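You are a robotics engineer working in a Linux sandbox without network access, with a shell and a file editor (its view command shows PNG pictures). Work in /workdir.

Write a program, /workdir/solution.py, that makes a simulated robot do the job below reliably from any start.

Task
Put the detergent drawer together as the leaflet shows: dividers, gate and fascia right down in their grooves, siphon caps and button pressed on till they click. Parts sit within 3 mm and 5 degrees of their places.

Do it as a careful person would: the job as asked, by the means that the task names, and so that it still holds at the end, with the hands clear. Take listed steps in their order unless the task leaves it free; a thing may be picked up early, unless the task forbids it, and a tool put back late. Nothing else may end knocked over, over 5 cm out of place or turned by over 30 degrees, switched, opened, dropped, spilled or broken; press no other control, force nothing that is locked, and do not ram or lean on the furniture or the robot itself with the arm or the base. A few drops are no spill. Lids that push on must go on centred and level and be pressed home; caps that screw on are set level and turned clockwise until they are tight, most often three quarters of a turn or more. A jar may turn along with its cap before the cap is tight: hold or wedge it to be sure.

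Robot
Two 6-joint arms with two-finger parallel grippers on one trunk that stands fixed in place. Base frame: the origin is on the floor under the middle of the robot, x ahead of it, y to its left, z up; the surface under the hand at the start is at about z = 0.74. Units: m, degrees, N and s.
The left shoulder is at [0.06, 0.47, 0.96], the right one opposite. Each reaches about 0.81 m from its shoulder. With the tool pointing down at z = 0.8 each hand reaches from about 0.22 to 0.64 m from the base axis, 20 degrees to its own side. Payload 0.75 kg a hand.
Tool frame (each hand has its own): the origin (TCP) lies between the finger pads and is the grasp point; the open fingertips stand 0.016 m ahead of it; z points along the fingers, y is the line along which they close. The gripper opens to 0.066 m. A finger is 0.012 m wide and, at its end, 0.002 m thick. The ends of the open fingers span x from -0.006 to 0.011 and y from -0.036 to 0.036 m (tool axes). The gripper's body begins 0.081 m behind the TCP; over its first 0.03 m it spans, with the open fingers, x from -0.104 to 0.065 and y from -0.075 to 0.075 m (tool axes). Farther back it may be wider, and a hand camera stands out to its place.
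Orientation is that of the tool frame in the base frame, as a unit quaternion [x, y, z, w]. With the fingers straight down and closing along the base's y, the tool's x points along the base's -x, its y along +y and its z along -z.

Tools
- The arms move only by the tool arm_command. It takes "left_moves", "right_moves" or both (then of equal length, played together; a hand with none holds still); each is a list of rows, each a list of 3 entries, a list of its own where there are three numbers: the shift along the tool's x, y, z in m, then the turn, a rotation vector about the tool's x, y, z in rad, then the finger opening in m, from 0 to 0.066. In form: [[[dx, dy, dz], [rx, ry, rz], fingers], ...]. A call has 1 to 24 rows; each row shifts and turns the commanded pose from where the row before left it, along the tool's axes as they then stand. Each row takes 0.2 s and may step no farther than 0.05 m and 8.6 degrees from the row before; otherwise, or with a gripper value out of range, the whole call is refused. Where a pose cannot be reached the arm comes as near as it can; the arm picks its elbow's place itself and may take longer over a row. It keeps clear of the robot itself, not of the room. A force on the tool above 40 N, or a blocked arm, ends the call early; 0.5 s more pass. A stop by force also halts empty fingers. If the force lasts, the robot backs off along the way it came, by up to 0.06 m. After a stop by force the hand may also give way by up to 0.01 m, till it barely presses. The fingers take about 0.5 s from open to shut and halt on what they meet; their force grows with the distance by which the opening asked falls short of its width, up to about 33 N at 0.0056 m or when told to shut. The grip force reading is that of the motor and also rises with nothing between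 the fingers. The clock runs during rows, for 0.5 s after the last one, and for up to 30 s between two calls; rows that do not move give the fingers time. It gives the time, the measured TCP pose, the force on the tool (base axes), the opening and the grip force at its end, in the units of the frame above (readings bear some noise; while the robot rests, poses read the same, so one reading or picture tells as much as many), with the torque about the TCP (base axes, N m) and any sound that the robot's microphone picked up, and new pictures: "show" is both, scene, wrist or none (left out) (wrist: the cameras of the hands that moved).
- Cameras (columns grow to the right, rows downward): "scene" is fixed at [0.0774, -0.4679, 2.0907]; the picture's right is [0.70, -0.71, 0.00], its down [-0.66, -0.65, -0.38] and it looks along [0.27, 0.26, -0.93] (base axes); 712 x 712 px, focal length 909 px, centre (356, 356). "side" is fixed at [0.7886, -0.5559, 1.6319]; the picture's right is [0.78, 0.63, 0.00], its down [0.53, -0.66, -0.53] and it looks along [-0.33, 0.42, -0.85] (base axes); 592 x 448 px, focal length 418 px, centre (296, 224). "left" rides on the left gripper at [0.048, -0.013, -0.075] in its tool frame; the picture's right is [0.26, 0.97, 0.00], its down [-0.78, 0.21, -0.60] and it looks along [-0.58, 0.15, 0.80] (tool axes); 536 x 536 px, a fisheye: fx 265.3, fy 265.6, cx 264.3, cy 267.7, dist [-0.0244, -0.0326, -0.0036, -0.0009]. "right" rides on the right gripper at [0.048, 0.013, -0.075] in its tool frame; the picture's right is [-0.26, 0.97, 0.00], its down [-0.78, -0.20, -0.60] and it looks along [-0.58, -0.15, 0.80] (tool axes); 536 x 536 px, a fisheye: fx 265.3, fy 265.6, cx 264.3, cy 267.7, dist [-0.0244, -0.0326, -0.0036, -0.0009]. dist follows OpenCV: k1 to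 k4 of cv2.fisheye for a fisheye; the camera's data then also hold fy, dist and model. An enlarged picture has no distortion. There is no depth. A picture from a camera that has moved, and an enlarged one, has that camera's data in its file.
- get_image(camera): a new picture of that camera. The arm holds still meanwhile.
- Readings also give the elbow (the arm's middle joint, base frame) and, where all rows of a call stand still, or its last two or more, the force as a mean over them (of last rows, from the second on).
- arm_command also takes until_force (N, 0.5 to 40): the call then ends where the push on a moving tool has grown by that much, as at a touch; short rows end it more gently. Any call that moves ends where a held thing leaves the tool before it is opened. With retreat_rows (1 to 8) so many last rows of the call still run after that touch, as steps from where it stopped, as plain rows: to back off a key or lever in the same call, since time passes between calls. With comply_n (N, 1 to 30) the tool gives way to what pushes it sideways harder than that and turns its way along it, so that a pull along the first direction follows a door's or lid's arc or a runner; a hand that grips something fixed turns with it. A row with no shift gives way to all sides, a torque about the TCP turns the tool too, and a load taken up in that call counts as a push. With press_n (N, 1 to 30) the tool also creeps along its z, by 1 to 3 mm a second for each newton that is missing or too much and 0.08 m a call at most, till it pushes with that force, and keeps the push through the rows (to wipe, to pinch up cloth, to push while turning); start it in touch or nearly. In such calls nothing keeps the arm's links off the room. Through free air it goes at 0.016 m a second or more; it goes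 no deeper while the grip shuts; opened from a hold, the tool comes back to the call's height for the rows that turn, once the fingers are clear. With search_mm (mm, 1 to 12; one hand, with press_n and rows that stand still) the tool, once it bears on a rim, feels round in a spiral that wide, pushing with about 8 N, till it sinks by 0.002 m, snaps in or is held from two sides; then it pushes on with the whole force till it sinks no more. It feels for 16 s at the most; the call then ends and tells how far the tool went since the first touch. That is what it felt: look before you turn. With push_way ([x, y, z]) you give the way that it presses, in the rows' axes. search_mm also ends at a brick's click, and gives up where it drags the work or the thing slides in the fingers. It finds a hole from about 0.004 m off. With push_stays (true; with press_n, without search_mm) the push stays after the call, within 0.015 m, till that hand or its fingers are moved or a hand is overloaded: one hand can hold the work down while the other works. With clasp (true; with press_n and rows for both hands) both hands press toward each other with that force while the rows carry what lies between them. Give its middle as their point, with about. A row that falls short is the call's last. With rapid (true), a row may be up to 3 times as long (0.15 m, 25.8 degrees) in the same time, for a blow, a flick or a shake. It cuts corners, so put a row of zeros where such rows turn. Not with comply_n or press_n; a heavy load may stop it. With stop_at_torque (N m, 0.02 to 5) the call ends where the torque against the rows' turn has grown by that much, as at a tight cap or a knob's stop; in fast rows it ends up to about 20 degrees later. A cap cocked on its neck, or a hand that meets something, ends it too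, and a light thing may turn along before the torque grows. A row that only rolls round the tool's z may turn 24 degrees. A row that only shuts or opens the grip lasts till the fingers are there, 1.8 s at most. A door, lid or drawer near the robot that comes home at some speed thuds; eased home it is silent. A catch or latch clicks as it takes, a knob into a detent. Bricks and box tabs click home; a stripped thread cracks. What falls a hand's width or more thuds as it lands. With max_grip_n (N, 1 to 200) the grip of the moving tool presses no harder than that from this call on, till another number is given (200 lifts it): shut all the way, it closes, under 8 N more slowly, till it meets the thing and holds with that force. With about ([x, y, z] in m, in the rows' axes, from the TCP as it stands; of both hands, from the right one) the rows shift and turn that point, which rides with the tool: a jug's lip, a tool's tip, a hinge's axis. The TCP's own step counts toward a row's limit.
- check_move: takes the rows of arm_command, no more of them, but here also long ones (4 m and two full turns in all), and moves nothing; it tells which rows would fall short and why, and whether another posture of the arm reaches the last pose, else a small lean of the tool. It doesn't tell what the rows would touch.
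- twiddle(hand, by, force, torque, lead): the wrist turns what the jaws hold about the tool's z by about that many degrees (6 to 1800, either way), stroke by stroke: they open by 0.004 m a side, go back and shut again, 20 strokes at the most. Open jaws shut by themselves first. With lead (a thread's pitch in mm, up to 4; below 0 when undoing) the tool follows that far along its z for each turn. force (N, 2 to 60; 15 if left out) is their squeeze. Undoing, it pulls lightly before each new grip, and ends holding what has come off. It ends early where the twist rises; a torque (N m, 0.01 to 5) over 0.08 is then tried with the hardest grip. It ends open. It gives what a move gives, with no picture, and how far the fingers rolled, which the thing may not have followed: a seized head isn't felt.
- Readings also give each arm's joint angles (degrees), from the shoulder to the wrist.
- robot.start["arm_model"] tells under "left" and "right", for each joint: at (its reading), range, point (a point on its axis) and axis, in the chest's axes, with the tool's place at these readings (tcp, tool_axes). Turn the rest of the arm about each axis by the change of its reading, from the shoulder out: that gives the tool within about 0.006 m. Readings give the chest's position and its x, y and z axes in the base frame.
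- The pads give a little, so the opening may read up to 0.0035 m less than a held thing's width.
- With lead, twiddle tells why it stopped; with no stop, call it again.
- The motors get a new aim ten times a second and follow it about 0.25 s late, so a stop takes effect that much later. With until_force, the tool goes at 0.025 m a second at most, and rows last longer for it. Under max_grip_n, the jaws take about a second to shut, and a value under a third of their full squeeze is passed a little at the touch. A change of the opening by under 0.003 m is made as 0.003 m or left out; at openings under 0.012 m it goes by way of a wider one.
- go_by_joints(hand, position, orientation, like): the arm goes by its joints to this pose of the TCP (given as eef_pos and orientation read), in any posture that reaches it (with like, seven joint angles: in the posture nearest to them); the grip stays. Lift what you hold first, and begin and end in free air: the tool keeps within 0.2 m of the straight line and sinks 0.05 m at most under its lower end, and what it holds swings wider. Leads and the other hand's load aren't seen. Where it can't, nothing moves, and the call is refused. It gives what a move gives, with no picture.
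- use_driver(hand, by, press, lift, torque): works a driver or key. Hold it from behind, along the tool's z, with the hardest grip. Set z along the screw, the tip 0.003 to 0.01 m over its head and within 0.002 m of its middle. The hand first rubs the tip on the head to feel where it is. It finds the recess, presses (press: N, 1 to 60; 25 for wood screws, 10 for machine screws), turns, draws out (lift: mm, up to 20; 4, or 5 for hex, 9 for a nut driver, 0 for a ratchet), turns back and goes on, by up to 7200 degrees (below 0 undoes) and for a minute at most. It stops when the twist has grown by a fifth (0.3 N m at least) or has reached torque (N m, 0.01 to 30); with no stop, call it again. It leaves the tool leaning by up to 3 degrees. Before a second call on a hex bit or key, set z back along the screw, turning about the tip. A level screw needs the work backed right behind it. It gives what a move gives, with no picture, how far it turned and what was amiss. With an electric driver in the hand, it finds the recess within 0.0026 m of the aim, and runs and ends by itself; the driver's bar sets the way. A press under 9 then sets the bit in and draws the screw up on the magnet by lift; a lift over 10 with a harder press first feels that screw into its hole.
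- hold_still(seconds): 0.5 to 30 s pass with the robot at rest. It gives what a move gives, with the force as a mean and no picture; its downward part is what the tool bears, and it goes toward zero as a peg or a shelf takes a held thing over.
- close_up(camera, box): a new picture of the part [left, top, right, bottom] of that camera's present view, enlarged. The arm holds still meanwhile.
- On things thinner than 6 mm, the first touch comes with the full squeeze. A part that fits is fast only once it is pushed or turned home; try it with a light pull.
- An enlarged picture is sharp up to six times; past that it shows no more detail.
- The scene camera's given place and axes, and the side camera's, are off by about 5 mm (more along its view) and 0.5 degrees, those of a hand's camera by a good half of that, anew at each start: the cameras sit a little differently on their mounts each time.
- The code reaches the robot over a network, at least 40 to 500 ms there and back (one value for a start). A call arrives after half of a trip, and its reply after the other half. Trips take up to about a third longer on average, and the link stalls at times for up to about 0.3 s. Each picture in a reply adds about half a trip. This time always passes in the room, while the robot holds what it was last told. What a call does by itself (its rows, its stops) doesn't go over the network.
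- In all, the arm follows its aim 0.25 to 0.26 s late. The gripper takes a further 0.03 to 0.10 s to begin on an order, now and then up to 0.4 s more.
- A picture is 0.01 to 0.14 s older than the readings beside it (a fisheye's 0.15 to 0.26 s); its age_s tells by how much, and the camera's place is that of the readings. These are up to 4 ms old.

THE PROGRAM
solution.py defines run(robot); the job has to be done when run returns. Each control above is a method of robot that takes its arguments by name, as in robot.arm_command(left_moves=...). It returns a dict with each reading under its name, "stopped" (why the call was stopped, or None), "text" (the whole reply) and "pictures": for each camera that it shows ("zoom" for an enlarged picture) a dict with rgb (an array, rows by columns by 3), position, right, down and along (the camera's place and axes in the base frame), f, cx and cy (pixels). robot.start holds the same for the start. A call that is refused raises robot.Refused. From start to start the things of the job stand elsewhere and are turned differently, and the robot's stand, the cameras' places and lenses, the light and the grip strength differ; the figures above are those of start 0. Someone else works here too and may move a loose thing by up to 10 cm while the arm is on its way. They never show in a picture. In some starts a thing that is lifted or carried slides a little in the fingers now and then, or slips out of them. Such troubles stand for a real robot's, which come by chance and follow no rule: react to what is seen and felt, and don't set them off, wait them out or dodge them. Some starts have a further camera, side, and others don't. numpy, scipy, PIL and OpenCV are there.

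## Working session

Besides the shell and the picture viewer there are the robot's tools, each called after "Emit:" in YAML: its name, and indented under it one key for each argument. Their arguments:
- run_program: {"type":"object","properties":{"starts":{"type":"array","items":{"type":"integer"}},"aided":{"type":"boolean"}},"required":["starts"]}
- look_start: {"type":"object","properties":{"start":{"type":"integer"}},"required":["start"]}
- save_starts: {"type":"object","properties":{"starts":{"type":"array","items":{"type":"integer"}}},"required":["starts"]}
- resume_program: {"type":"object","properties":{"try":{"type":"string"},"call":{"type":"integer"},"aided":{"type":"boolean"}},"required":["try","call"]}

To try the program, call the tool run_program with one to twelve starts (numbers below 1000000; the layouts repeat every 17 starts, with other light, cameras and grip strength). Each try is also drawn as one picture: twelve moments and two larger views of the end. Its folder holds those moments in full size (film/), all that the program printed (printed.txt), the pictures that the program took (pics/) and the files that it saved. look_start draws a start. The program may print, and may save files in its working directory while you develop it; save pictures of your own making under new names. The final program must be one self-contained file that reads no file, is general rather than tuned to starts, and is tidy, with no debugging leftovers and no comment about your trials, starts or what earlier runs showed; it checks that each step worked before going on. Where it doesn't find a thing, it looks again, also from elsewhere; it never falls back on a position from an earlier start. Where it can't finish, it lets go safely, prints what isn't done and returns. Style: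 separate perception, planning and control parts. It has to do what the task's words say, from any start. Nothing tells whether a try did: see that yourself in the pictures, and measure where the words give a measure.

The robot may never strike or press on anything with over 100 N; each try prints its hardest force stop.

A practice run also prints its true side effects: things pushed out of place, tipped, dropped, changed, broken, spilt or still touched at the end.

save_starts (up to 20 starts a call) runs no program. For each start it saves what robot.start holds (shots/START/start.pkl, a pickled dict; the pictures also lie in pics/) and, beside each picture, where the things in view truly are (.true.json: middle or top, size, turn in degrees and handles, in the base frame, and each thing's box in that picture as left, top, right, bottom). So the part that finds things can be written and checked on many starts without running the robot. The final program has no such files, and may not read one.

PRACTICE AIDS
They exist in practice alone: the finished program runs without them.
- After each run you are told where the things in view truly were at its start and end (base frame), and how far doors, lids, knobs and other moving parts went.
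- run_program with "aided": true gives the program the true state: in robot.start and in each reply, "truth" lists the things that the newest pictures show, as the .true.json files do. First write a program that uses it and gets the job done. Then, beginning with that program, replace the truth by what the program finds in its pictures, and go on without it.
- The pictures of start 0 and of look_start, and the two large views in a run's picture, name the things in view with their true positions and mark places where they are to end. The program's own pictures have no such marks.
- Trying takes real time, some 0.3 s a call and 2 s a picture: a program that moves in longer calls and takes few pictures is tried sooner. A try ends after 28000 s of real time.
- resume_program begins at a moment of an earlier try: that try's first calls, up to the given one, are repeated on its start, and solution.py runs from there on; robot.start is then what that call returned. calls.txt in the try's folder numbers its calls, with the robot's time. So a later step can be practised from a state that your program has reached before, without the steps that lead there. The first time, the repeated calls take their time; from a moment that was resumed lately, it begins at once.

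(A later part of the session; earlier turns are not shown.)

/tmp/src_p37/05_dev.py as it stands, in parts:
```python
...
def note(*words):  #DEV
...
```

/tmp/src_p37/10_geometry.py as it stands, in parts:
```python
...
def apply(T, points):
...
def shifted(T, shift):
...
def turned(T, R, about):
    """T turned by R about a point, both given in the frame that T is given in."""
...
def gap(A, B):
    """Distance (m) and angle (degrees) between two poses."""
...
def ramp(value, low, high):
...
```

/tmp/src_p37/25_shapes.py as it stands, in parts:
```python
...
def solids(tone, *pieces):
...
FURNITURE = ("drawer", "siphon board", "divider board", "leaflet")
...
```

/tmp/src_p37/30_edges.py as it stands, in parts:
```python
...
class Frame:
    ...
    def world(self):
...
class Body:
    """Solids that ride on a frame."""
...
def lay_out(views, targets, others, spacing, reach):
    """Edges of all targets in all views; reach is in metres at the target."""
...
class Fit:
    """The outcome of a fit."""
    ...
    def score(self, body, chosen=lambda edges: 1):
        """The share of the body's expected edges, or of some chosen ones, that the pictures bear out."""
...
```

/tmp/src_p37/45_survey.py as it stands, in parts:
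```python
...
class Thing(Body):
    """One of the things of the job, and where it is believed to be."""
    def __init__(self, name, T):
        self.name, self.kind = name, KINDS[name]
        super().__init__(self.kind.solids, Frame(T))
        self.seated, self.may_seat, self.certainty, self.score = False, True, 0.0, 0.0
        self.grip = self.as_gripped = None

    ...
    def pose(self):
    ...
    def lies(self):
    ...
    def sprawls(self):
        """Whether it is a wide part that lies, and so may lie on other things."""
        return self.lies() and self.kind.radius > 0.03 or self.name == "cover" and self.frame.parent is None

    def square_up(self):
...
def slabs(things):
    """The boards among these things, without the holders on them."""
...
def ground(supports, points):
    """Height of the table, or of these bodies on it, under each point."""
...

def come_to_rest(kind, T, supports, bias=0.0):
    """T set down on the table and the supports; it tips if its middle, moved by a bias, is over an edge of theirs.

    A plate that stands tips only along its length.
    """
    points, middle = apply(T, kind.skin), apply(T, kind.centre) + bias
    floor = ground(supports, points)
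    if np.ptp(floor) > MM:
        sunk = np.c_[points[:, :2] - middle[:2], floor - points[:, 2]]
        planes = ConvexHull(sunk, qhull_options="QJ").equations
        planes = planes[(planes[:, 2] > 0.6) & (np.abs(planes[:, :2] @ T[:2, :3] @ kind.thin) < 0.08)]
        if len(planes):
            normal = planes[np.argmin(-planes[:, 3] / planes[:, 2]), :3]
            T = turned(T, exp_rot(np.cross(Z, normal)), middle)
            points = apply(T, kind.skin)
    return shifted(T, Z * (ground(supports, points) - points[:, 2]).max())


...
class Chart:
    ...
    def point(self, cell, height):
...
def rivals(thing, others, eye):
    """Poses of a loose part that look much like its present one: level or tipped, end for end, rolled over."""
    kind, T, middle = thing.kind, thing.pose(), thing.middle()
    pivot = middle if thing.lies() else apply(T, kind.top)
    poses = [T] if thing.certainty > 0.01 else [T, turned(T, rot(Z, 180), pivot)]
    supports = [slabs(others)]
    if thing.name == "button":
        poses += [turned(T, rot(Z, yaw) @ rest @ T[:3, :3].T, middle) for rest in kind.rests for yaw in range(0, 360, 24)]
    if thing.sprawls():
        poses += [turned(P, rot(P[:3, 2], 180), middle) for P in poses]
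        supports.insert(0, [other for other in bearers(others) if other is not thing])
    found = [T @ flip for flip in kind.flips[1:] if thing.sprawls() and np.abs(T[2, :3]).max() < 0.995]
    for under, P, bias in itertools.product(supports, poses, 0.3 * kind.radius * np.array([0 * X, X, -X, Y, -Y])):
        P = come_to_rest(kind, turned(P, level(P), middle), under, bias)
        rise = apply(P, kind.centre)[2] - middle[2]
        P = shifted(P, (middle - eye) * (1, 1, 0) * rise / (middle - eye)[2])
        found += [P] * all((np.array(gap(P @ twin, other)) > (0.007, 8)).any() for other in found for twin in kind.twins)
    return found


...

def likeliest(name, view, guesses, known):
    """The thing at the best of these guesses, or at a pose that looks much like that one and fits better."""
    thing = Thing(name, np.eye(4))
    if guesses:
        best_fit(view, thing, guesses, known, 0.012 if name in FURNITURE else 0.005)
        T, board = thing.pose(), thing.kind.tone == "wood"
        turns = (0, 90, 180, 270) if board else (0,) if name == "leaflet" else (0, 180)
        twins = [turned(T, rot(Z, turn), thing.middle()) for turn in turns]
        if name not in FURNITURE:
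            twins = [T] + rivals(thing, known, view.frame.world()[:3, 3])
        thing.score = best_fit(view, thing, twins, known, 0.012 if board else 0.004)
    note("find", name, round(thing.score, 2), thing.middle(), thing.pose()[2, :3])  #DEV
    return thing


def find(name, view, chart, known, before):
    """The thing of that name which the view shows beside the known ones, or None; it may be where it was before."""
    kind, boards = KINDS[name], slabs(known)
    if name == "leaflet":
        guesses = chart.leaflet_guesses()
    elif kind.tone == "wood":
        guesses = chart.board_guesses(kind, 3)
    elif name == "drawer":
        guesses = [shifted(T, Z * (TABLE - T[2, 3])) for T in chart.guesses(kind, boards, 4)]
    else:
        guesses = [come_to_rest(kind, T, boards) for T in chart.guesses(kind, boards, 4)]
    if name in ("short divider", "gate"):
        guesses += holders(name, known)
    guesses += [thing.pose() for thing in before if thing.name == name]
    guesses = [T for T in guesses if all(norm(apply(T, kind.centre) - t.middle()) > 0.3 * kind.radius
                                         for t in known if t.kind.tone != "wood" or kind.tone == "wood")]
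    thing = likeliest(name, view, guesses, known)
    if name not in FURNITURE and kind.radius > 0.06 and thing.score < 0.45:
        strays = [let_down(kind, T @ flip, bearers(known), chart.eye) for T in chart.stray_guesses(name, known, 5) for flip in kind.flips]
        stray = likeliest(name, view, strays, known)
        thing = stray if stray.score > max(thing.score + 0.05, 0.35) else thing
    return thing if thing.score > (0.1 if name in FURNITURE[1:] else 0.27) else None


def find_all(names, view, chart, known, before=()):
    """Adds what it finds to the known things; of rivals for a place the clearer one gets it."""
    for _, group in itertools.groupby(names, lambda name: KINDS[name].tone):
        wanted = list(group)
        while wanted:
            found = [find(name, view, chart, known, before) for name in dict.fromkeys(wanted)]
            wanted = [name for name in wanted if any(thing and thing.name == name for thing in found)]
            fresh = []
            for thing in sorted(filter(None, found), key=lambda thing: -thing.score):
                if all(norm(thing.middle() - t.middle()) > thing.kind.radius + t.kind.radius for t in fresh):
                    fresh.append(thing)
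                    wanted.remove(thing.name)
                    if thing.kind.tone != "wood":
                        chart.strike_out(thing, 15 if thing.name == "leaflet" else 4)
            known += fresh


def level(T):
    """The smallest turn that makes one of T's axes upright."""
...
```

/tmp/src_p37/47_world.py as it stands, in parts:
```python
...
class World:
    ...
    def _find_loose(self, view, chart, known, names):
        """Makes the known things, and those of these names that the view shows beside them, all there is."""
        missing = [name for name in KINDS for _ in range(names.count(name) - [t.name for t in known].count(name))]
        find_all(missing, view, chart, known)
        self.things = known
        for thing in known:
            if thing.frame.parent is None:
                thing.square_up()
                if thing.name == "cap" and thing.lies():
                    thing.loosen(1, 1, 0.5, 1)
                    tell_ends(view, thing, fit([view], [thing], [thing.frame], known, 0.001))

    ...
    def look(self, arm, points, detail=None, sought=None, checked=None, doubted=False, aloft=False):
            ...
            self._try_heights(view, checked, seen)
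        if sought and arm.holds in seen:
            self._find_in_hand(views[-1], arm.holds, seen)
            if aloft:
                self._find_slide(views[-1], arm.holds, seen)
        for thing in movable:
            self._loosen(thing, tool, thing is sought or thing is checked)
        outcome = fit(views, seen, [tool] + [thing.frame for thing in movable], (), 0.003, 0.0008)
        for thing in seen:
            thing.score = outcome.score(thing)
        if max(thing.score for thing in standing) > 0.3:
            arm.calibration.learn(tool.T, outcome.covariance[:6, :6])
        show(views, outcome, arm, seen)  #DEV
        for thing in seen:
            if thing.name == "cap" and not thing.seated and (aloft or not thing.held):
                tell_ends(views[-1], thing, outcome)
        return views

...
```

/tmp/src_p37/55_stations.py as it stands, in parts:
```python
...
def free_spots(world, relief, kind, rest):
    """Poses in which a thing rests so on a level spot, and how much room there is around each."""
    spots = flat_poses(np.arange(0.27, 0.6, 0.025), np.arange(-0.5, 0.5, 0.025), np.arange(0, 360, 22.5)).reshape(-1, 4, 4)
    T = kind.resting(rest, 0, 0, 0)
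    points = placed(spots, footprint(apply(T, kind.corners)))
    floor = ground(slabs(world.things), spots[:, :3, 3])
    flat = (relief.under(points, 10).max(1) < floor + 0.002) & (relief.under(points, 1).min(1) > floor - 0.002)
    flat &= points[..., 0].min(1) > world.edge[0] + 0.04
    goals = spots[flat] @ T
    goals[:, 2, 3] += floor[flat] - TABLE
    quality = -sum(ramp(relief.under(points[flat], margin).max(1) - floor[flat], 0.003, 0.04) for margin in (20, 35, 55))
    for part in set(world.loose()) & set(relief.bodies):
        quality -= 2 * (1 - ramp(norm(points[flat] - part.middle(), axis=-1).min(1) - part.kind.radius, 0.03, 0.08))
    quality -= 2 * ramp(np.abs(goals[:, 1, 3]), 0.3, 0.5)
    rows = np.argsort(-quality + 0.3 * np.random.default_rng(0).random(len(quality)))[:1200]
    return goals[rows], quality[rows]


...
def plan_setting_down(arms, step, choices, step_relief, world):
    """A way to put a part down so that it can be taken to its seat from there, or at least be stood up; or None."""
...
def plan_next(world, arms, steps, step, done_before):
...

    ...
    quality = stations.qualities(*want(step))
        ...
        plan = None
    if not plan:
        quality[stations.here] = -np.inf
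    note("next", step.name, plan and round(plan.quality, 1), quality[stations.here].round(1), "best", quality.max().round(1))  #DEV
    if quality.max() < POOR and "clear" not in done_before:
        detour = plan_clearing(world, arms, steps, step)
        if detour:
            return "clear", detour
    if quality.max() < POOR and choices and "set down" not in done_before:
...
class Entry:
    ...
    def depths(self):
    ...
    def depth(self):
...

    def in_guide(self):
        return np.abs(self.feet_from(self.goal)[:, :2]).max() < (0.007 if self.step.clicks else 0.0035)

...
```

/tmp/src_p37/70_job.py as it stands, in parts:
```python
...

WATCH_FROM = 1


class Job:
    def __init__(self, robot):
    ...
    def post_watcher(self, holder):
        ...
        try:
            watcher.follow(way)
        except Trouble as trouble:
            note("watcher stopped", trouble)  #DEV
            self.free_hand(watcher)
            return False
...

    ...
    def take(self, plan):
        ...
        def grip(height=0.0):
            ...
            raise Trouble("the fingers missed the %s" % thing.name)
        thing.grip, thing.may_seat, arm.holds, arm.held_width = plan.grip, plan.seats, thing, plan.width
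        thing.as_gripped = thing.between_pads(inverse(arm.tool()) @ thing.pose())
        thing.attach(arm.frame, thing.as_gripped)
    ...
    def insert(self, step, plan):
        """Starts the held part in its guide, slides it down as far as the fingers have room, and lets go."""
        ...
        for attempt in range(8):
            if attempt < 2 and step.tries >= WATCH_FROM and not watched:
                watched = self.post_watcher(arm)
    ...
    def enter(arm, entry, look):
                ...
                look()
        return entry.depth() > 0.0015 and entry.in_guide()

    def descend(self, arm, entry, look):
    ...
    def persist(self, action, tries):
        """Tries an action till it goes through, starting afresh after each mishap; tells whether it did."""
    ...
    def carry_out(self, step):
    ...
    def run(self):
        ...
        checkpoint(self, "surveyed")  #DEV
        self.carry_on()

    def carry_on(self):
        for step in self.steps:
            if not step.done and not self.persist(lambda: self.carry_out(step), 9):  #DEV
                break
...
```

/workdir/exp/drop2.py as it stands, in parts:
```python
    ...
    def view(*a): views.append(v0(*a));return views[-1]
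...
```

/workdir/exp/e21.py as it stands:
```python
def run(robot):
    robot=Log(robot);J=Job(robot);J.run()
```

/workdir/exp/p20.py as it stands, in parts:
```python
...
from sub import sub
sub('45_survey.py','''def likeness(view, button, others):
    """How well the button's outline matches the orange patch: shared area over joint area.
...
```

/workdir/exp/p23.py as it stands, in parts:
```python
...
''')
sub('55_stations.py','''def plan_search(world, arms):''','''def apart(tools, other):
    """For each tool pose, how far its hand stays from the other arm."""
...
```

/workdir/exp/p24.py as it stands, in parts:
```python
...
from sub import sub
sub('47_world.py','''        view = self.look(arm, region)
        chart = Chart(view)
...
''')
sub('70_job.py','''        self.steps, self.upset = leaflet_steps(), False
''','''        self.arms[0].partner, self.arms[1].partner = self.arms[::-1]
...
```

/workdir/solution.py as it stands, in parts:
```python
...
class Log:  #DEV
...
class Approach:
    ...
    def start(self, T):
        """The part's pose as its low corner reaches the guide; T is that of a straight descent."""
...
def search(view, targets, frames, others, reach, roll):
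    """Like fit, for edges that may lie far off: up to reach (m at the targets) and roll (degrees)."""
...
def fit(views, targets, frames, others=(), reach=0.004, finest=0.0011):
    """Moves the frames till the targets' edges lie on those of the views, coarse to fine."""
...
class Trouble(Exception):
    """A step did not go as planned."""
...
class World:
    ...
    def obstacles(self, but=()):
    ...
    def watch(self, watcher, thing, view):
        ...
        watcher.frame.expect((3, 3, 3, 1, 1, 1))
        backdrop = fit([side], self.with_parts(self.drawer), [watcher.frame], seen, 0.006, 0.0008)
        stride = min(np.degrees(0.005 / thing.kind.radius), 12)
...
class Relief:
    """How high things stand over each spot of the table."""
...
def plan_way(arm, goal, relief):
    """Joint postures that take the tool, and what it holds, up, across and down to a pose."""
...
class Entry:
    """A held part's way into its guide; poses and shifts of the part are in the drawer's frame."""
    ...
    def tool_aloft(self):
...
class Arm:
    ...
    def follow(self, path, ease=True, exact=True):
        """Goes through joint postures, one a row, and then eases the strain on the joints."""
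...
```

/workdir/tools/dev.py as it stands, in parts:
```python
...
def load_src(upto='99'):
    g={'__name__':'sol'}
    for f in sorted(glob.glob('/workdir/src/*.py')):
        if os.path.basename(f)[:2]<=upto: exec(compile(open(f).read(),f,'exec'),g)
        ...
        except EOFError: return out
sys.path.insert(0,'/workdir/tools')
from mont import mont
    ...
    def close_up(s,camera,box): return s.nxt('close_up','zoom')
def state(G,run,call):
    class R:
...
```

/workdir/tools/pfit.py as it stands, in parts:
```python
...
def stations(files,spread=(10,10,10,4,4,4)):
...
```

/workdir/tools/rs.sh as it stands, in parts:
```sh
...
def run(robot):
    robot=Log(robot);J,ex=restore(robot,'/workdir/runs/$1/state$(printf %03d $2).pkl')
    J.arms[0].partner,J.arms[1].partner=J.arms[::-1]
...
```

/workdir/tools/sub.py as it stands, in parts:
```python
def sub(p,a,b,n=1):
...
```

```bash
cd /workdir && sed -n 128,308p src/30_edges.py
```

```text
class Edges:
    """Points on the edges of a body that a view should show, and what the view has there."""

    def __init__(self, view, body, bodies, spacing, reach):
        self.view, self.body = view, body
        self._choose_points(spacing)
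        if len(self.points):
            self._keep_visible([b for b in bodies if b is not body] + view.blockers, reach)
        if len(self.points):
            self._share_weight(spacing)
            self._read_profiles(reach)

    def _choose_points(self, spacing):
        view, T = self.view, self.body.frame.world()
        eye = apply(inverse(T), view.frame.world()[:3, 3])
        ends = []
        for solid in self.body.solids:
            plain = solid.tone == "hole" or np.ptp(solid.corners, axis=0).min() > min(4 * norm(eye) / view.f, MM)
            facing = (solid.normals @ eye > solid.offsets)[solid.edge_faces] & plain
            pair = solid.normals[solid.edge_faces]
            sharp = (pair[:, 0] * pair[:, 1]).sum(1) < 0.85
            ends.append(solid.corners[solid.edges[(facing[:, 0] != facing[:, 1]) | (facing.all(1) & sharp)]])
        piece = np.repeat(np.arange(len(ends)), [len(lines) for lines in ends])
        inside, ends = view.clip(np.concatenate(ends), T)
        pixels = view.project(apply(T, ends))
        length = norm(pixels[:, 1] - pixels[:, 0], axis=1)
        counts = np.round(np.where(length > 2.5, np.maximum(length / spacing, 1), 0)).astype(int)
        edge = np.repeat(np.arange(len(ends)), counts)
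        share = (np.arange(len(edge)) - np.repeat(np.cumsum(counts) - counts, counts) + 0.5) / counts[edge]
        near, far = apply(inverse(view.frame.world()) @ T, ends[edge])[..., 2].T
        along = ends[edge, 1] - ends[edge, 0]
        self.points = ends[edge, 0] + along * (share * near / (share * near + (1 - share) * far))[:, None]
        self.along, self.piece = unit(along), piece[inside][edge]
        self.weight = np.minimum(length[edge] / counts[edge] / spacing, 1.0)
        self.pixels = view.project(apply(T, self.points))
        tangent = unit(pixels[edge, 1] - pixels[edge, 0])
        self.normal = np.c_[-tangent[:, 1], tangent[:, 0]]

    def _keep(self, rows):
        for name in ("points", "along", "pixels", "normal", "weight"):
            setattr(self, name, getattr(self, name)[rows])

    def _keep_visible(self, others, reach):
        view, count = self.view, len(self.points)
        eye = view.frame.world()[:3, 3]
        distance = norm(apply(self.body.frame.world(), self.points) - eye, axis=1)
        rays = view.rays(np.concatenate([self.pixels - 0.25 * self.normal, self.pixels + 0.25 * self.normal]))
        rays, depth, tone, normal, owner, piece = (a.reshape((2, count) + a.shape[1:]) for a in
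                                                   (rays, *cast([self.body] + others, eye, rays)))
        slack = np.maximum(0.4 * MM, 3 * distance / view.f)
        grazed = (distance - np.minimum(depth, distance)) * np.abs((normal * rays).sum(-1)) < 0.3 * distance / view.f
        clear = (depth > distance - slack) | (owner == 0) & (grazed | (piece == self.piece))
        seen = clear.all(0) & (owner == 0).any(0)
        step = (depth.max(0) > distance + 3 * slack)
        crease = (normal[0] * normal[1]).sum(1) < 0.85
        keep = seen & (step | crease | (tone[0] != tone[1])) & (tone != TONE["robot"]).all(0)
        shade = LIGHTNESS[tone] * (0.6 + 0.4 * np.clip(normal[..., 2], 0, 1))
        contrast = np.nan_to_num(np.log(shade[1] / shade[0]))
        self._keep(keep)
        self.tones = tone[:, keep]
        self.polarity = np.where(np.abs(contrast) > 0.4, np.sign(contrast), 0)[keep]
        self.outline = self.tones[0] != self.tones[1]

    def _share_weight(self, spacing):
        """Edges that fall together in the picture count as one, and inner ones as half an outline."""
        a, b = cKDTree(self.pixels).query_pairs(spacing, output_type="ndarray").T
        apart = self.pixels[a] - self.pixels[b]
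        across = np.abs((apart * self.normal[a]).sum(1))
        along = np.sqrt(np.maximum((apart ** 2).sum(1) - across ** 2, 0))
        parallel = np.abs((self.normal[a] * self.normal[b]).sum(1)) > 0.9
        overlap = parallel * ramp(across, 2.5, 1) * np.maximum(1 - along / (0.8 * spacing), 0)
        crowd = self.weight + sum(np.bincount(i, overlap * self.weight[j], len(self.weight)) for i, j in ((a, b), (b, a)))
        self.weight = self.weight / np.maximum(crowd, 1) * np.where(self.outline, 1.0, 0.5)

    def _read_profiles(self, reach):
        view = self.view
        self.pitch = max(1.0, reach / 16)
        image = view.image if self.pitch < 1.5 else cv2.GaussianBlur(view.image, (0, 0), 0.5 * self.pitch)
        count = int(np.ceil(reach / self.pitch)) + 2
        offsets = np.arange(-count, count + 1) * self.pitch
        line = self.pixels[:, None] + offsets[:, None] * self.normal[:, None]
        tangent = np.c_[self.normal[:, 1], -self.normal[:, 0]][:, None] * 1.5 * self.pitch
        back, middle, ahead = (view.sample(line + k * tangent, image) for k in (-1, 0, 1))
        colours = (back + middle + ahead) / 3
        level = colours.mean(2)
        scale = 25.0 + (level[:, 1:-3] + level[:, 3:-1]) / 2
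        change = (colours[:, 3:-1] - colours[:, 1:-3]) / scale[..., None]
        lengthwise = norm((ahead - back)[:, 2:-2], axis=2) / scale / 1.5
        strength = np.maximum(norm(change, axis=2) - 1.5 * lengthwise, 0)
        wrong_way = change.sum(2) * self.polarity[:, None] < 0
        suits = 1.0
        for side, near, beyond in ((0, colours[:, :-4], colours[:, 4:]), (1, colours[:, 4:], colours[:, :-4])):
            unblurred = np.maximum(near + 0.3 * (near - beyond), 0.4 * near)
            suits = suits * np.maximum(tone_match(self.tones[side], near), tone_match(self.tones[side], unblurred, False))
            vivid = np.isin(self.tones[side], [TONE[t] for t in ("blue", "green", "orange")]) & self.outline
            suits *= 1 - 0.8 * vivid[:, None] * tone_match(self.tones[side], beyond, False) ** 2 * (self.pitch > 1.5)
            wrong_way[vivid] = False
        slope = norm(colours[:, 3:-1] - colours[:, 1:-3], axis=2)
        left, centre, right = slope[:, :-2], slope[:, 1:-1], slope[:, 2:]
        peak = (centre > left) & (centre >= right)
        fine = 0.5 * (left - right) / np.minimum(left - 2 * centre + right, -1e-6)
        quality = strength ** 2 / (strength ** 2 + 0.12 ** 2) * (0.1 + 0.9 * suits)
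        quality = (quality * np.where(wrong_way, 0.1, 1) * view.contains(line[:, 2:-2]))[:, 1:-1] * peak
        best = np.argsort(-quality, axis=1)[:, :5]
        self.quality = np.take_along_axis(quality, best, 1)
        self.found = np.take_along_axis(offsets[3:-3] + self.pitch * np.clip(fine, -0.5, 0.5), best, 1)

    def offsets(self, T=None):
        """How far the points now lie, along their normals, from where they were laid out."""
        T = self.body.frame.world() if T is None else T
        return ((self.view.project(apply(T, self.points)) - self.pixels) * self.normal).sum(1)

    def pull(self, sigma):
        """For each point: how far its edge is away in pixels, and how much that is to be trusted."""
        miss = self.found - self.offsets()[:, None]
        belief = self.quality * np.exp(-0.5 * (miss / sigma) ** 2)
        total = belief.sum(1) + 1e-9
        return (belief * miss).sum(1) / total, self.weight * total / (total + 0.15)

    def support(self, sigma=1.0):
        """For each point, from 0 to 1, how clearly the picture has an edge right there."""
        miss = self.found - self.offsets()[:, None]
        return (self.quality * np.exp(-0.5 * (miss / sigma) ** 2)).max(1)

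    def jacobian(self, frame):
        """Change of the offsets with a nudge of the frame."""
        sign = (frame in self.body.frame.chain()) - (frame in self.view.frame.chain())
        if not sign:
            return np.zeros((len(self.points), 6))
        camera, F = self.view.frame.world(), frame.world()
        world = apply(self.body.frame.world(), self.points)
        local = apply(inverse(camera), world)
        depth = np.maximum(local[:, 2:], 1e-3)
        gradient = np.c_[self.normal, -(self.normal * local[:, :2]).sum(1, keepdims=True) / depth]
        gradient = (gradient * self.view.f / depth) @ camera[:3, :3].T @ F[:3, :3]
        return sign * np.c_[gradient, np.cross(apply(inverse(F), world), gradient)]


def lay_out(views, targets, others, spacing, reach):
    """Edges of all targets in all views; reach is in metres at the target."""
    result = []
    for view, body in itertools.product(views, targets):
        distance = norm(body.middle() - view.frame.world()[:3, 3])
        pixels = float(np.clip(reach * view.f / distance, 4, 110))
        edges = Edges(view, body, dict.fromkeys([*targets, *others]), spacing, pixels)
        if len(edges.points):
            edges.reach = pixels
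            result.append(edges)
    return result


def improve(groups, frames, pulls):
    """One Gauss-Newton step of the frames; pulls holds each group's misses and their weights."""
    size = 6 * len(frames)
    information, gradient = np.zeros((size, size)), np.zeros(size)
    for edges, (miss, weight) in zip(groups, pulls):
        J = np.hstack([edges.jacobian(frame) for frame in frames])
        information += (J * weight[:, None]).T @ J
        gradient += J.T @ (weight * miss)
    for k, frame in enumerate(frames):
        block = slice(6 * k, 6 * k + 6)
        information[block, block] += frame.information
        gradient[block] -= frame.information @ difference(frame.expected, frame.T)
    for frame, step in zip(frames, np.linalg.solve(information, gradient).reshape(-1, 6)):
        frame.T = nudged(frame.T, step)
    return information


def settle(groups, frames, shares):
    """Draws the edges onto what was found, over a shrinking range."""
    for share in shares:
        pulls = []
        for edges in groups:
            sigma = max(share * edges.reach, 0.9 * edges.pitch)
            miss, trust = edges.pull(sigma)
            pulls.append((miss, trust / (sigma ** 2 * max(1.0, trust.sum() / 60))))
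        information = improve(groups, frames, pulls)
    return information
```

```bash
cd /workdir && cat > /tmp/p38.py <<'EOF'
import sys;sys.path.insert(0,'/workdir/tools')
from sub import sub
sub('45_survey.py','''def likeliest(name, view, guesses, known):
    """The thing at the best of these guesses, or at a pose that looks much like that one and fits better."""
    thing = Thing(name, np.eye(4))
    if guesses:
''','''def own_score(view, thing, known):
    """A thing's score without those of its edges that the known things would show anyway."""
    theirs = cKDTree(np.vstack([edges.pixels for edges in lay_out([view], known, (), 2, 0)]))
    near = 0.002 * view.f / norm(thing.middle() - view.frame.world()[:3, 3])
    outcome = Fit(lay_out([view], [thing], known, 7, 0.001), [thing.frame], np.eye(6))
    return outcome.score(thing, lambda edges: theirs.query(edges.pixels)[0] > near)


def likeliest(name, view, guesses, known, astray=False):
    """The thing at the best of these guesses, or at a pose that looks much like that one and fits better."""
    thing = Thing(name, np.eye(4))
    thing.astray = astray
    if guesses:
''')
sub('45_survey.py','''        stray = likeliest(name, view, strays, known)
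        thing = stray if stray.score > max(thing.score + 0.05, 0.35) else thing
''','''        stray = likeliest(name, view, strays, known, astray=True)
        note("own", round(own_score(view, thing, known), 2), round(own_score(view, stray, known), 2))  #DEV
        thing = stray if own_score(view, stray, known) > max(own_score(view, thing, known), 0.33) else thing
''')
sub('45_survey.py','''        self.seated, self.may_seat, self.certainty, self.score = False, True, 0.0, 0.0
''','''        self.seated, self.may_seat, self.astray, self.certainty, self.score = False, True, False, 0.0, 0.0
''')
sub('45_survey.py','''        """Whether it is a wide part that lies, and so may lie on other things."""
        return self.lies() and self.kind.radius > 0.03 or self.name == "cover" and self.frame.parent is None
''','''        """Whether it is a wide part that lies or has fallen on the drawer, and so may rest on other things."""
        return self.frame.parent is None and (self.lies() and self.kind.radius > 0.03 or self.astray or self.name == "cover")

    def lay_on(self, things, eye):
        """Raises a sprawling part, toward the eye, out of the floors of these things; lays it flat if it nearly is so."""
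        if self.sprawls():
            T, floors = self.pose(), [Body(thing.solids[:1], thing.frame) for thing in things if thing.name in FURNITURE[:3]]
            flat = turned(T, level(T), self.middle())
            flat = shifted(flat, Z * sunk(self.kind, flat, floors))
            rest = flat if (np.array(gap(T, flat)) < (0.005, 4)).all() else shifted(T, Z * max(sunk(self.kind, T, floors), 0))
            self.frame.T = in_sight_line(rest, self.kind, self.middle(), eye)
''')
sub('45_survey.py','''def come_to_rest(kind, T, supports, bias=0.0):''','''def sunk(kind, T, supports):
    """How far a thing at this pose must rise to be clear of the table and the supports."""
    points = apply(T, kind.skin)
    return (ground(supports, points) - points[:, 2]).max()


def in_sight_line(T, kind, point, eye):
    """T moved on the level till the eye sees the thing's middle where it sees the point."""
    middle = apply(T, kind.centre)
    return shifted(T, eye + (point - eye) * (middle - eye)[2] / (point - eye)[2] - middle)


def come_to_rest(kind, T, supports, bias=0.0):''')
sub('45_survey.py','''        sunk = np.c_[points[:, :2] - middle[:2], floor - points[:, 2]]
        planes = ConvexHull(sunk, qhull_options="QJ").equations
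''','''        planes = ConvexHull(np.c_[points[:, :2] - middle[:2], floor - points[:, 2]], qhull_options="QJ").equations
''')
sub('45_survey.py','''            points = apply(T, kind.skin)
    return shifted(T, Z * (ground(supports, points) - points[:, 2]).max())
''','''    return shifted(T, Z * sunk(kind, T, supports))
''')
sub('45_survey.py','''    supports = [slabs(others)]
''','''    supports = [] if thing.astray else [slabs(others)]
''')
sub('45_survey.py','''        P = come_to_rest(kind, turned(P, level(P), middle), under, bias)
        rise = apply(P, kind.centre)[2] - middle[2]
        P = shifted(P, (middle - eye) * (1, 1, 0) * rise / (middle - eye)[2])
''','''        P = in_sight_line(come_to_rest(kind, turned(P, level(P), middle), under, bias), kind, middle, eye)
''')
sub('45_survey.py','''    note("find", name, round(thing.score, 2), thing.middle(), thing.pose()[2, :3])  #DEV
''','''        thing.lay_on(known, view.frame.world()[:3, 3])
    note("find", name, round(thing.score, 2), thing.middle(), thing.pose()[2, :3])  #DEV
''')
sub('47_world.py','''        for thing in seen:
            thing.score = outcome.score(thing)
''','''        for thing in seen:
            thing.score = outcome.score(thing)
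            thing.lay_on(self.things, view.frame.world()[:3, 3])
''')
sub('70_job.py','''        thing.grip, thing.may_seat, arm.holds, arm.held_width = plan.grip, plan.seats, thing, plan.width
''','''        thing.grip, thing.may_seat, thing.astray = plan.grip, plan.seats, False
        arm.holds, arm.held_width = thing, plan.width
''')
sub('70_job.py','''        return entry.depth() > 0.0015 and entry.in_guide()
''','''        return entry.depth() > 0.0015 and entry.in_guide() and not entry.hangs()
''')
sub('55_stations.py','''    def in_guide(self):''','''    def hangs(self):
        """Whether a tilted part's low corner has stayed on top of its guide."""
        return bool(self.approach.tilt) and self.depths()[0] < 0.66 * self.approach.depth

    def in_guide(self):''')
sub('55_stations.py','''    if not plan:
        quality[stations.here] = -np.inf
''','''    if not plan:
        quality[stations.here] = -np.inf
    if any(choice.thing.astray for choice in choices):
        detour = None if plan else plan_setting_down(arms, step, choices, step_relief, world)
        if plan or detour:
            return ("seat", plan) if plan else ("set down", detour)
''')
EOF
python3 /tmp/p38.py && sed -i 's/^def state(G,run,call):/def state(G,run,call):\n    G["Thing"].astray=False/' tools/dev.py && export OMP_NUM_THREADS=1 OPENBLAS_NUM_THREADS=1 && rm -f view/a.png && (V=1 W=700 python3 exp/drop2.py 046_start0:100 046_start10:1392 049_start129:54 > /tmp/a.txt 2>&1 & V=1 W=700 python3 exp/drop2.py 051_start14:469 051_start14:512 051_start10:87 051_start10:201 051_start3:315 > /tmp/b.txt 2>&1; wait); cat /tmp/a.txt /tmp/b.txt | grep "own\|survey [0-9]\|find \(long\|fascia\|gate\)\|^   [lf][oa]\|Error\|line" | cut -c1-150
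```

```text
      find gate 0.65 [0.41 0.12 0.78] [-0.01 -0.01  1.  ]
      find fascia 0.59 [0.47 0.22 0.78] [0. 0. 1.]
      find long divider 0.27 [0.48 0.24 0.76] [-0.05 -1.    0.  ]
      find long divider 0.48 [ 0.48 -0.19  0.79] [-0.02  1.    0.01]
      own 0.07 0.48
046_start0:100 survey 26
   fascia mid [0.47 0.22 0.79] up [0. 0. 1.] yaw -3 score 0.59
   long divider mid [ 0.47 -0.19  0.79] up [-0.02  1.    0.01] yaw -7 score 0.48
      own 0.36 0.01
      find gate 0.65 [0.43 0.23 0.78] [0.   0.01 1.  ]
      find fascia 0.48 [0.49 0.33 0.78] [ 0. -0.  1.]
      find long divider 0.48 [0.48 0.35 0.76] [-0.04 -0.95  0.31]
      find long divider 0.28 [ 0.45 -0.07  0.77] [0.05 0.03 1.  ]
      find long divider 0.58 [0.43 0.   0.79] [ 0.22 -0.53  0.82]
      own 0.27 0.54
046_start10:1392 survey 39
   fascia mid [0.49 0.33 0.79] up [ 0. -0.  1.] yaw -1 score 0.48
   long divider mid [0.43 0.   0.79] up [ 0.22 -0.53  0.82] yaw -10 score 0.58
      find gate 0.54 [0.43 0.24 0.78] [0.   0.01 1.  ]
      find fascia 0.49 [0.49 0.34 0.78] [0. 0. 1.]
      find long divider 0.34 [0.51 0.36 0.76] [-0.01 -0.99  0.16]
      find long divider 0.76 [ 0.41 -0.03  0.79] [0.01 1.   0.  ]
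      own 0.03 0.75
049_start129:54 survey 26
   long divider mid [ 0.41 -0.03  0.79] up [0.01 1.   0.  ] yaw 34 score 0.76
   fascia mid [0.49 0.34 0.79] up [0. 0. 1.] yaw -0 score 0.49
      find fascia 0.29 [0.3  0.27 0.77] [ 0. -0.  1.]
      find fascia 0.46 [ 0.47 -0.06  0.81] [-0.86 -0.11  0.5 ]
      own 0.29 0.03
051_start14:469 survey 23
   fascia mid [0.3  0.27 0.78] up [ 0. -0.  1.] yaw -109 score 0.29
      find fascia 0.13 [0.31 0.27 0.78] [-0.02  0.03  1.  ]
      find fascia 0.47 [ 0.47 -0.06  0.8 ] [-0.86 -0.09  0.5 ]
      own 0.13 0.02
051_start14:512 survey 23
      own 0.36 0.07
      find gate 0.67 [0.43 0.23 0.78] [0.   0.01 1.  ]
      find fascia 0.48 [0.49 0.33 0.78] [ 0. -0.  1.]
      find long divider 0.48 [0.48 0.35 0.76] [ 0.03 -0.94 -0.33]
      find fascia 0.04 [ 0.31 -0.    0.78] [ 0.01 -0.    1.  ]
      find fascia 0.55 [ 0.43 -0.02  0.83] [-0.1   0.54 -0.83]
      own 0.03 0.22
051_start10:87 survey 36
   long divider mid [0.48 0.35 0.76] up [ 0.03 -0.94 -0.33] yaw 95 score 0.48
      find gate 0.61 [0.43 0.23 0.78] [0.   0.01 1.  ]
      find fascia 0.53 [0.49 0.33 0.78] [ 0. -0.  1.]
      find long divider 0.46 [0.5  0.35 0.77] [ 0.1  -0.95 -0.3 ]
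      find long divider 0.0 [0.   0.   0.02] [0. 0. 1.]
      find long divider 0.61 [0.43 0.   0.79] [ 0.2  -0.    0.98]
      own 0.01 0.6
051_start10:201 survey 27
   fascia mid [0.49 0.33 0.79] up [ 0. -0.  1.] yaw -1 score 0.53
   long divider mid [0.43 0.   0.79] up [ 0.2  -0.    0.98] yaw -8 score 0.61
      find gate 0.74 [0.34 0.19 0.74] [ 0.  1. -0.]
      find fascia 0.54 [0.56 0.28 0.78] [-0. -0.  1.]
051_start3:315 survey 16
   fascia mid [0.56 0.28 0.78] up [-0. -0.  1.] yaw -173 score 0.54
```

```bash
cd /workdir && cat > /tmp/p39.py <<'EOF'
import sys;sys.path.insert(0,'/workdir/tools')
from sub import sub
sub('45_survey.py','''    guesses += [thing.pose() for thing in before if thing.name == name]
''','''    guesses += [thing.pose() for thing in before if thing.name == name and name in FURNITURE]
''')
sub('45_survey.py','''    """Adds what it finds to the known things; of rivals for a place the clearer one gets it."""
''','''    """Adds what it finds to the known things; of rivals for a place the clearer one gets it, or the one that had it."""
    def claim(thing):
        return thing.score + 0.25 * any(t.name == thing.name and norm(t.middle() - thing.middle()) < 0.012 for t in before)

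''')
sub('45_survey.py','''sorted(filter(None, found), key=lambda thing: -thing.score):''','''sorted(filter(None, found), key=claim, reverse=True):''')
sub('47_world.py','''        find_all(missing, view, chart, known)
''','''        find_all(missing, view, chart, known, self.things)
''')
sub('55_stations.py','''    flat &= points[..., 0].min(1) > world.edge[0] + 0.04
''','''    inside = (points[..., 0] - world.edge[0] - world.edge[1] * points[..., 1]).min(1)
    flat &= inside > 0.04
''')
sub('55_stations.py','''    quality -= 2 * ramp(np.abs(goals[:, 1, 3]), 0.3, 0.5)
''','''    quality -= 2 * ramp(np.abs(goals[:, 1, 3]), 0.3, 0.5) + 2 * (1 - ramp(inside[flat], 0.04, 0.11))
''')
EOF
python3 /tmp/p39.py && sed -i 's/^    robot=Log(robot);J,ex=restore/    Thing.astray=False;robot=Log(robot);J,ex=restore/' tools/rs.sh && tools/rs.sh 051_start3 315 'J.steps=[s for s in J.steps if s.name not in ("cap","cover","button","fascia")]'
```

```text
(no output)
```

Emit:
resume_program:
  try: "runs/051_start3"
  call: 315

```text
start 3: the program ran to its end; ended at 1054 s after 108 calls; force stops 0; side effects: none; picture: runs/052_start3/film.png
truly, at the start (base frame, m): detergent drawer middle [0.459, -0.142, 0.764], turned 178.0 degrees; long divider middle [0.556, -0.439, 0.771], turned -91.0 degrees; short divider middle [0.535, 0.117, 0.771], turned -90.0 degrees; short divider middle [0.535, 0.052, 0.771], turned -90.0 degrees; liquid gate middle [0.425, 0.084, 0.776], turned -90.0 degrees; softener cover middle [0.476, -0.437, 0.759], turned -91.0 degrees; drawer fascia middle [0.556, 0.274, 0.775], turned 97.0 degrees; siphon cap middle [0.356, -0.342, 0.757], turned -94.0 degrees; siphon cap middle [0.366, -0.424, 0.757], turned -126.0 degrees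; release button middle [0.445, -0.557, 0.757], turned -63.0 degrees; divider board middle [0.485, 0.122, 0.75], turned -90.0 degrees; siphon board middle [0.471, -0.437, 0.751], turned -91.0 degrees; drawer leaflet middle [0.734, -0.198, 0.873], turned -90.0 degrees
truly, at the end (base frame, m): detergent drawer middle [0.397, -0.124, 0.764], turned -92.0 degrees; long divider middle [0.398, -0.124, 0.766], turned -92.0 degrees; short divider middle [0.427, -0.089, 0.766], turned 88.0 degrees; short divider middle [0.424, -0.163, 0.766], turned 88.0 degrees; liquid gate middle [0.37, -0.113, 0.771], turned -92.0 degrees; softener cover middle [0.476, -0.437, 0.759], turned -91.0 degrees; drawer fascia middle [0.556, 0.274, 0.775], turned 97.0 degrees; siphon cap middle [0.358, -0.343, 0.757], turned -13.0 degrees; siphon cap middle [0.367, -0.425, 0.757], turned -43.0 degrees; release button middle [0.445, -0.557, 0.757], turned -63.0 degrees
The drawer is put together.
```

```bash
cd /workdir && cat > /tmp/p40.py <<'EOF'
import sys;sys.path.insert(0,'/workdir/tools')
from sub import sub
sub('70_job.py','''WATCH_FROM = 1


''','')
sub('70_job.py','attempt < 2 and step.tries >= WATCH_FROM and not watched','attempt < 2 and step.tries and not watched')
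sub('70_job.py','''        except Trouble as trouble:
            note("watcher stopped", trouble)  #DEV
''','''        except Trouble:
            note("watcher stopped")  #DEV
''')
sub('70_job.py','''self.carry_out(step), 9):  #DEV''','''self.carry_out(step), 9):''')
EOF
python3 /tmp/p40.py && cat > tools/final.py <<'EOF'
"""builds the clean program: final.py [out]"""
import glob,re,sys,ast,os
parts=[]
for f in sorted(glob.glob('/workdir/src/*.py')):
    text=''.join(l for l in open(f) if not l.rstrip().endswith('#DEV')).strip('\n')
    if text: parts.append(text)
parts.append('def run(robot):\n    Job(robot).run()')
s='\n\n\n'.join(parts)+'\n'
s=s.replace('backdrop = fit(','fit(').replace('carry_on','assemble')
assert not re.search(r'\b(note|show|checkpoint|_dev)\(|DEV',s)
ast.parse(s)
open(sys.argv[1] if len(sys.argv)>1 else '/workdir/solution.py','w').write(s)
print(len(s.splitlines()),'lines;',sum(len(l)>120 for l in s.splitlines()),'over 120')
EOF
python3 tools/final.py /tmp/final.py; awk 'length>120' /tmp/final.py | wc -l;  awk 'length>130' /tmp/final.py | wc -l; python3 -m pyflakes /tmp/final.py 2>&1 | head
cat > exp/e41.py <<'EOF'
class Dropper(Job):
    def insert(self, step, plan):
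        if self.drops.get(step.name, 0) > 0:
            self.drops[step.name] -= 1
            arm = plan.arm
            entry = Entry(step, plan, self.world.drawer)
            step.goal = entry.goal
            way = plan_way(arm, entry.tool_aloft(), Relief(self.world.obstacles()))
            n = int(max(0, self.rng.uniform(-0.2, 1.1)) * len(way))
            if n: arm.follow(way[:n], ease=False, exact=False)
            note("DROP", step.name, n, len(way), plan.thing.middle())
            arm.grip(arm.held_width + 0.012)
            raise Trouble("DROP %s %d/%d" % (step.name, n, len(way)))
        Job.insert(self, step, plan)
    def carry_on(self):
        for step in self.steps:
            if step.name in self.skip: continue
            if not step.done and not self.persist(lambda: self.carry_out(step), 5):
                print("GAVE UP", step.name)
                self.persist(self.put_away, 2)
        self.persist(self.put_away, 3)
        self.persist(self.start_afresh, 2)
def run(robot):
    robot=Log(robot);J=Dropper(robot);J.rng=np.random.default_rng(int(robot.start['pictures']['scene']['rgb'].sum())%1000)
    J.drops={"short divider":1,"gate":1,"cap":1,"cover":1,"button":1};J.skip=("fascia",)
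    J.run()
EOF
tools/mk.sh exp/e21.py
```

```text
3238 lines; 46 over 120
46
7
python3.13: No module named pyflakes
```

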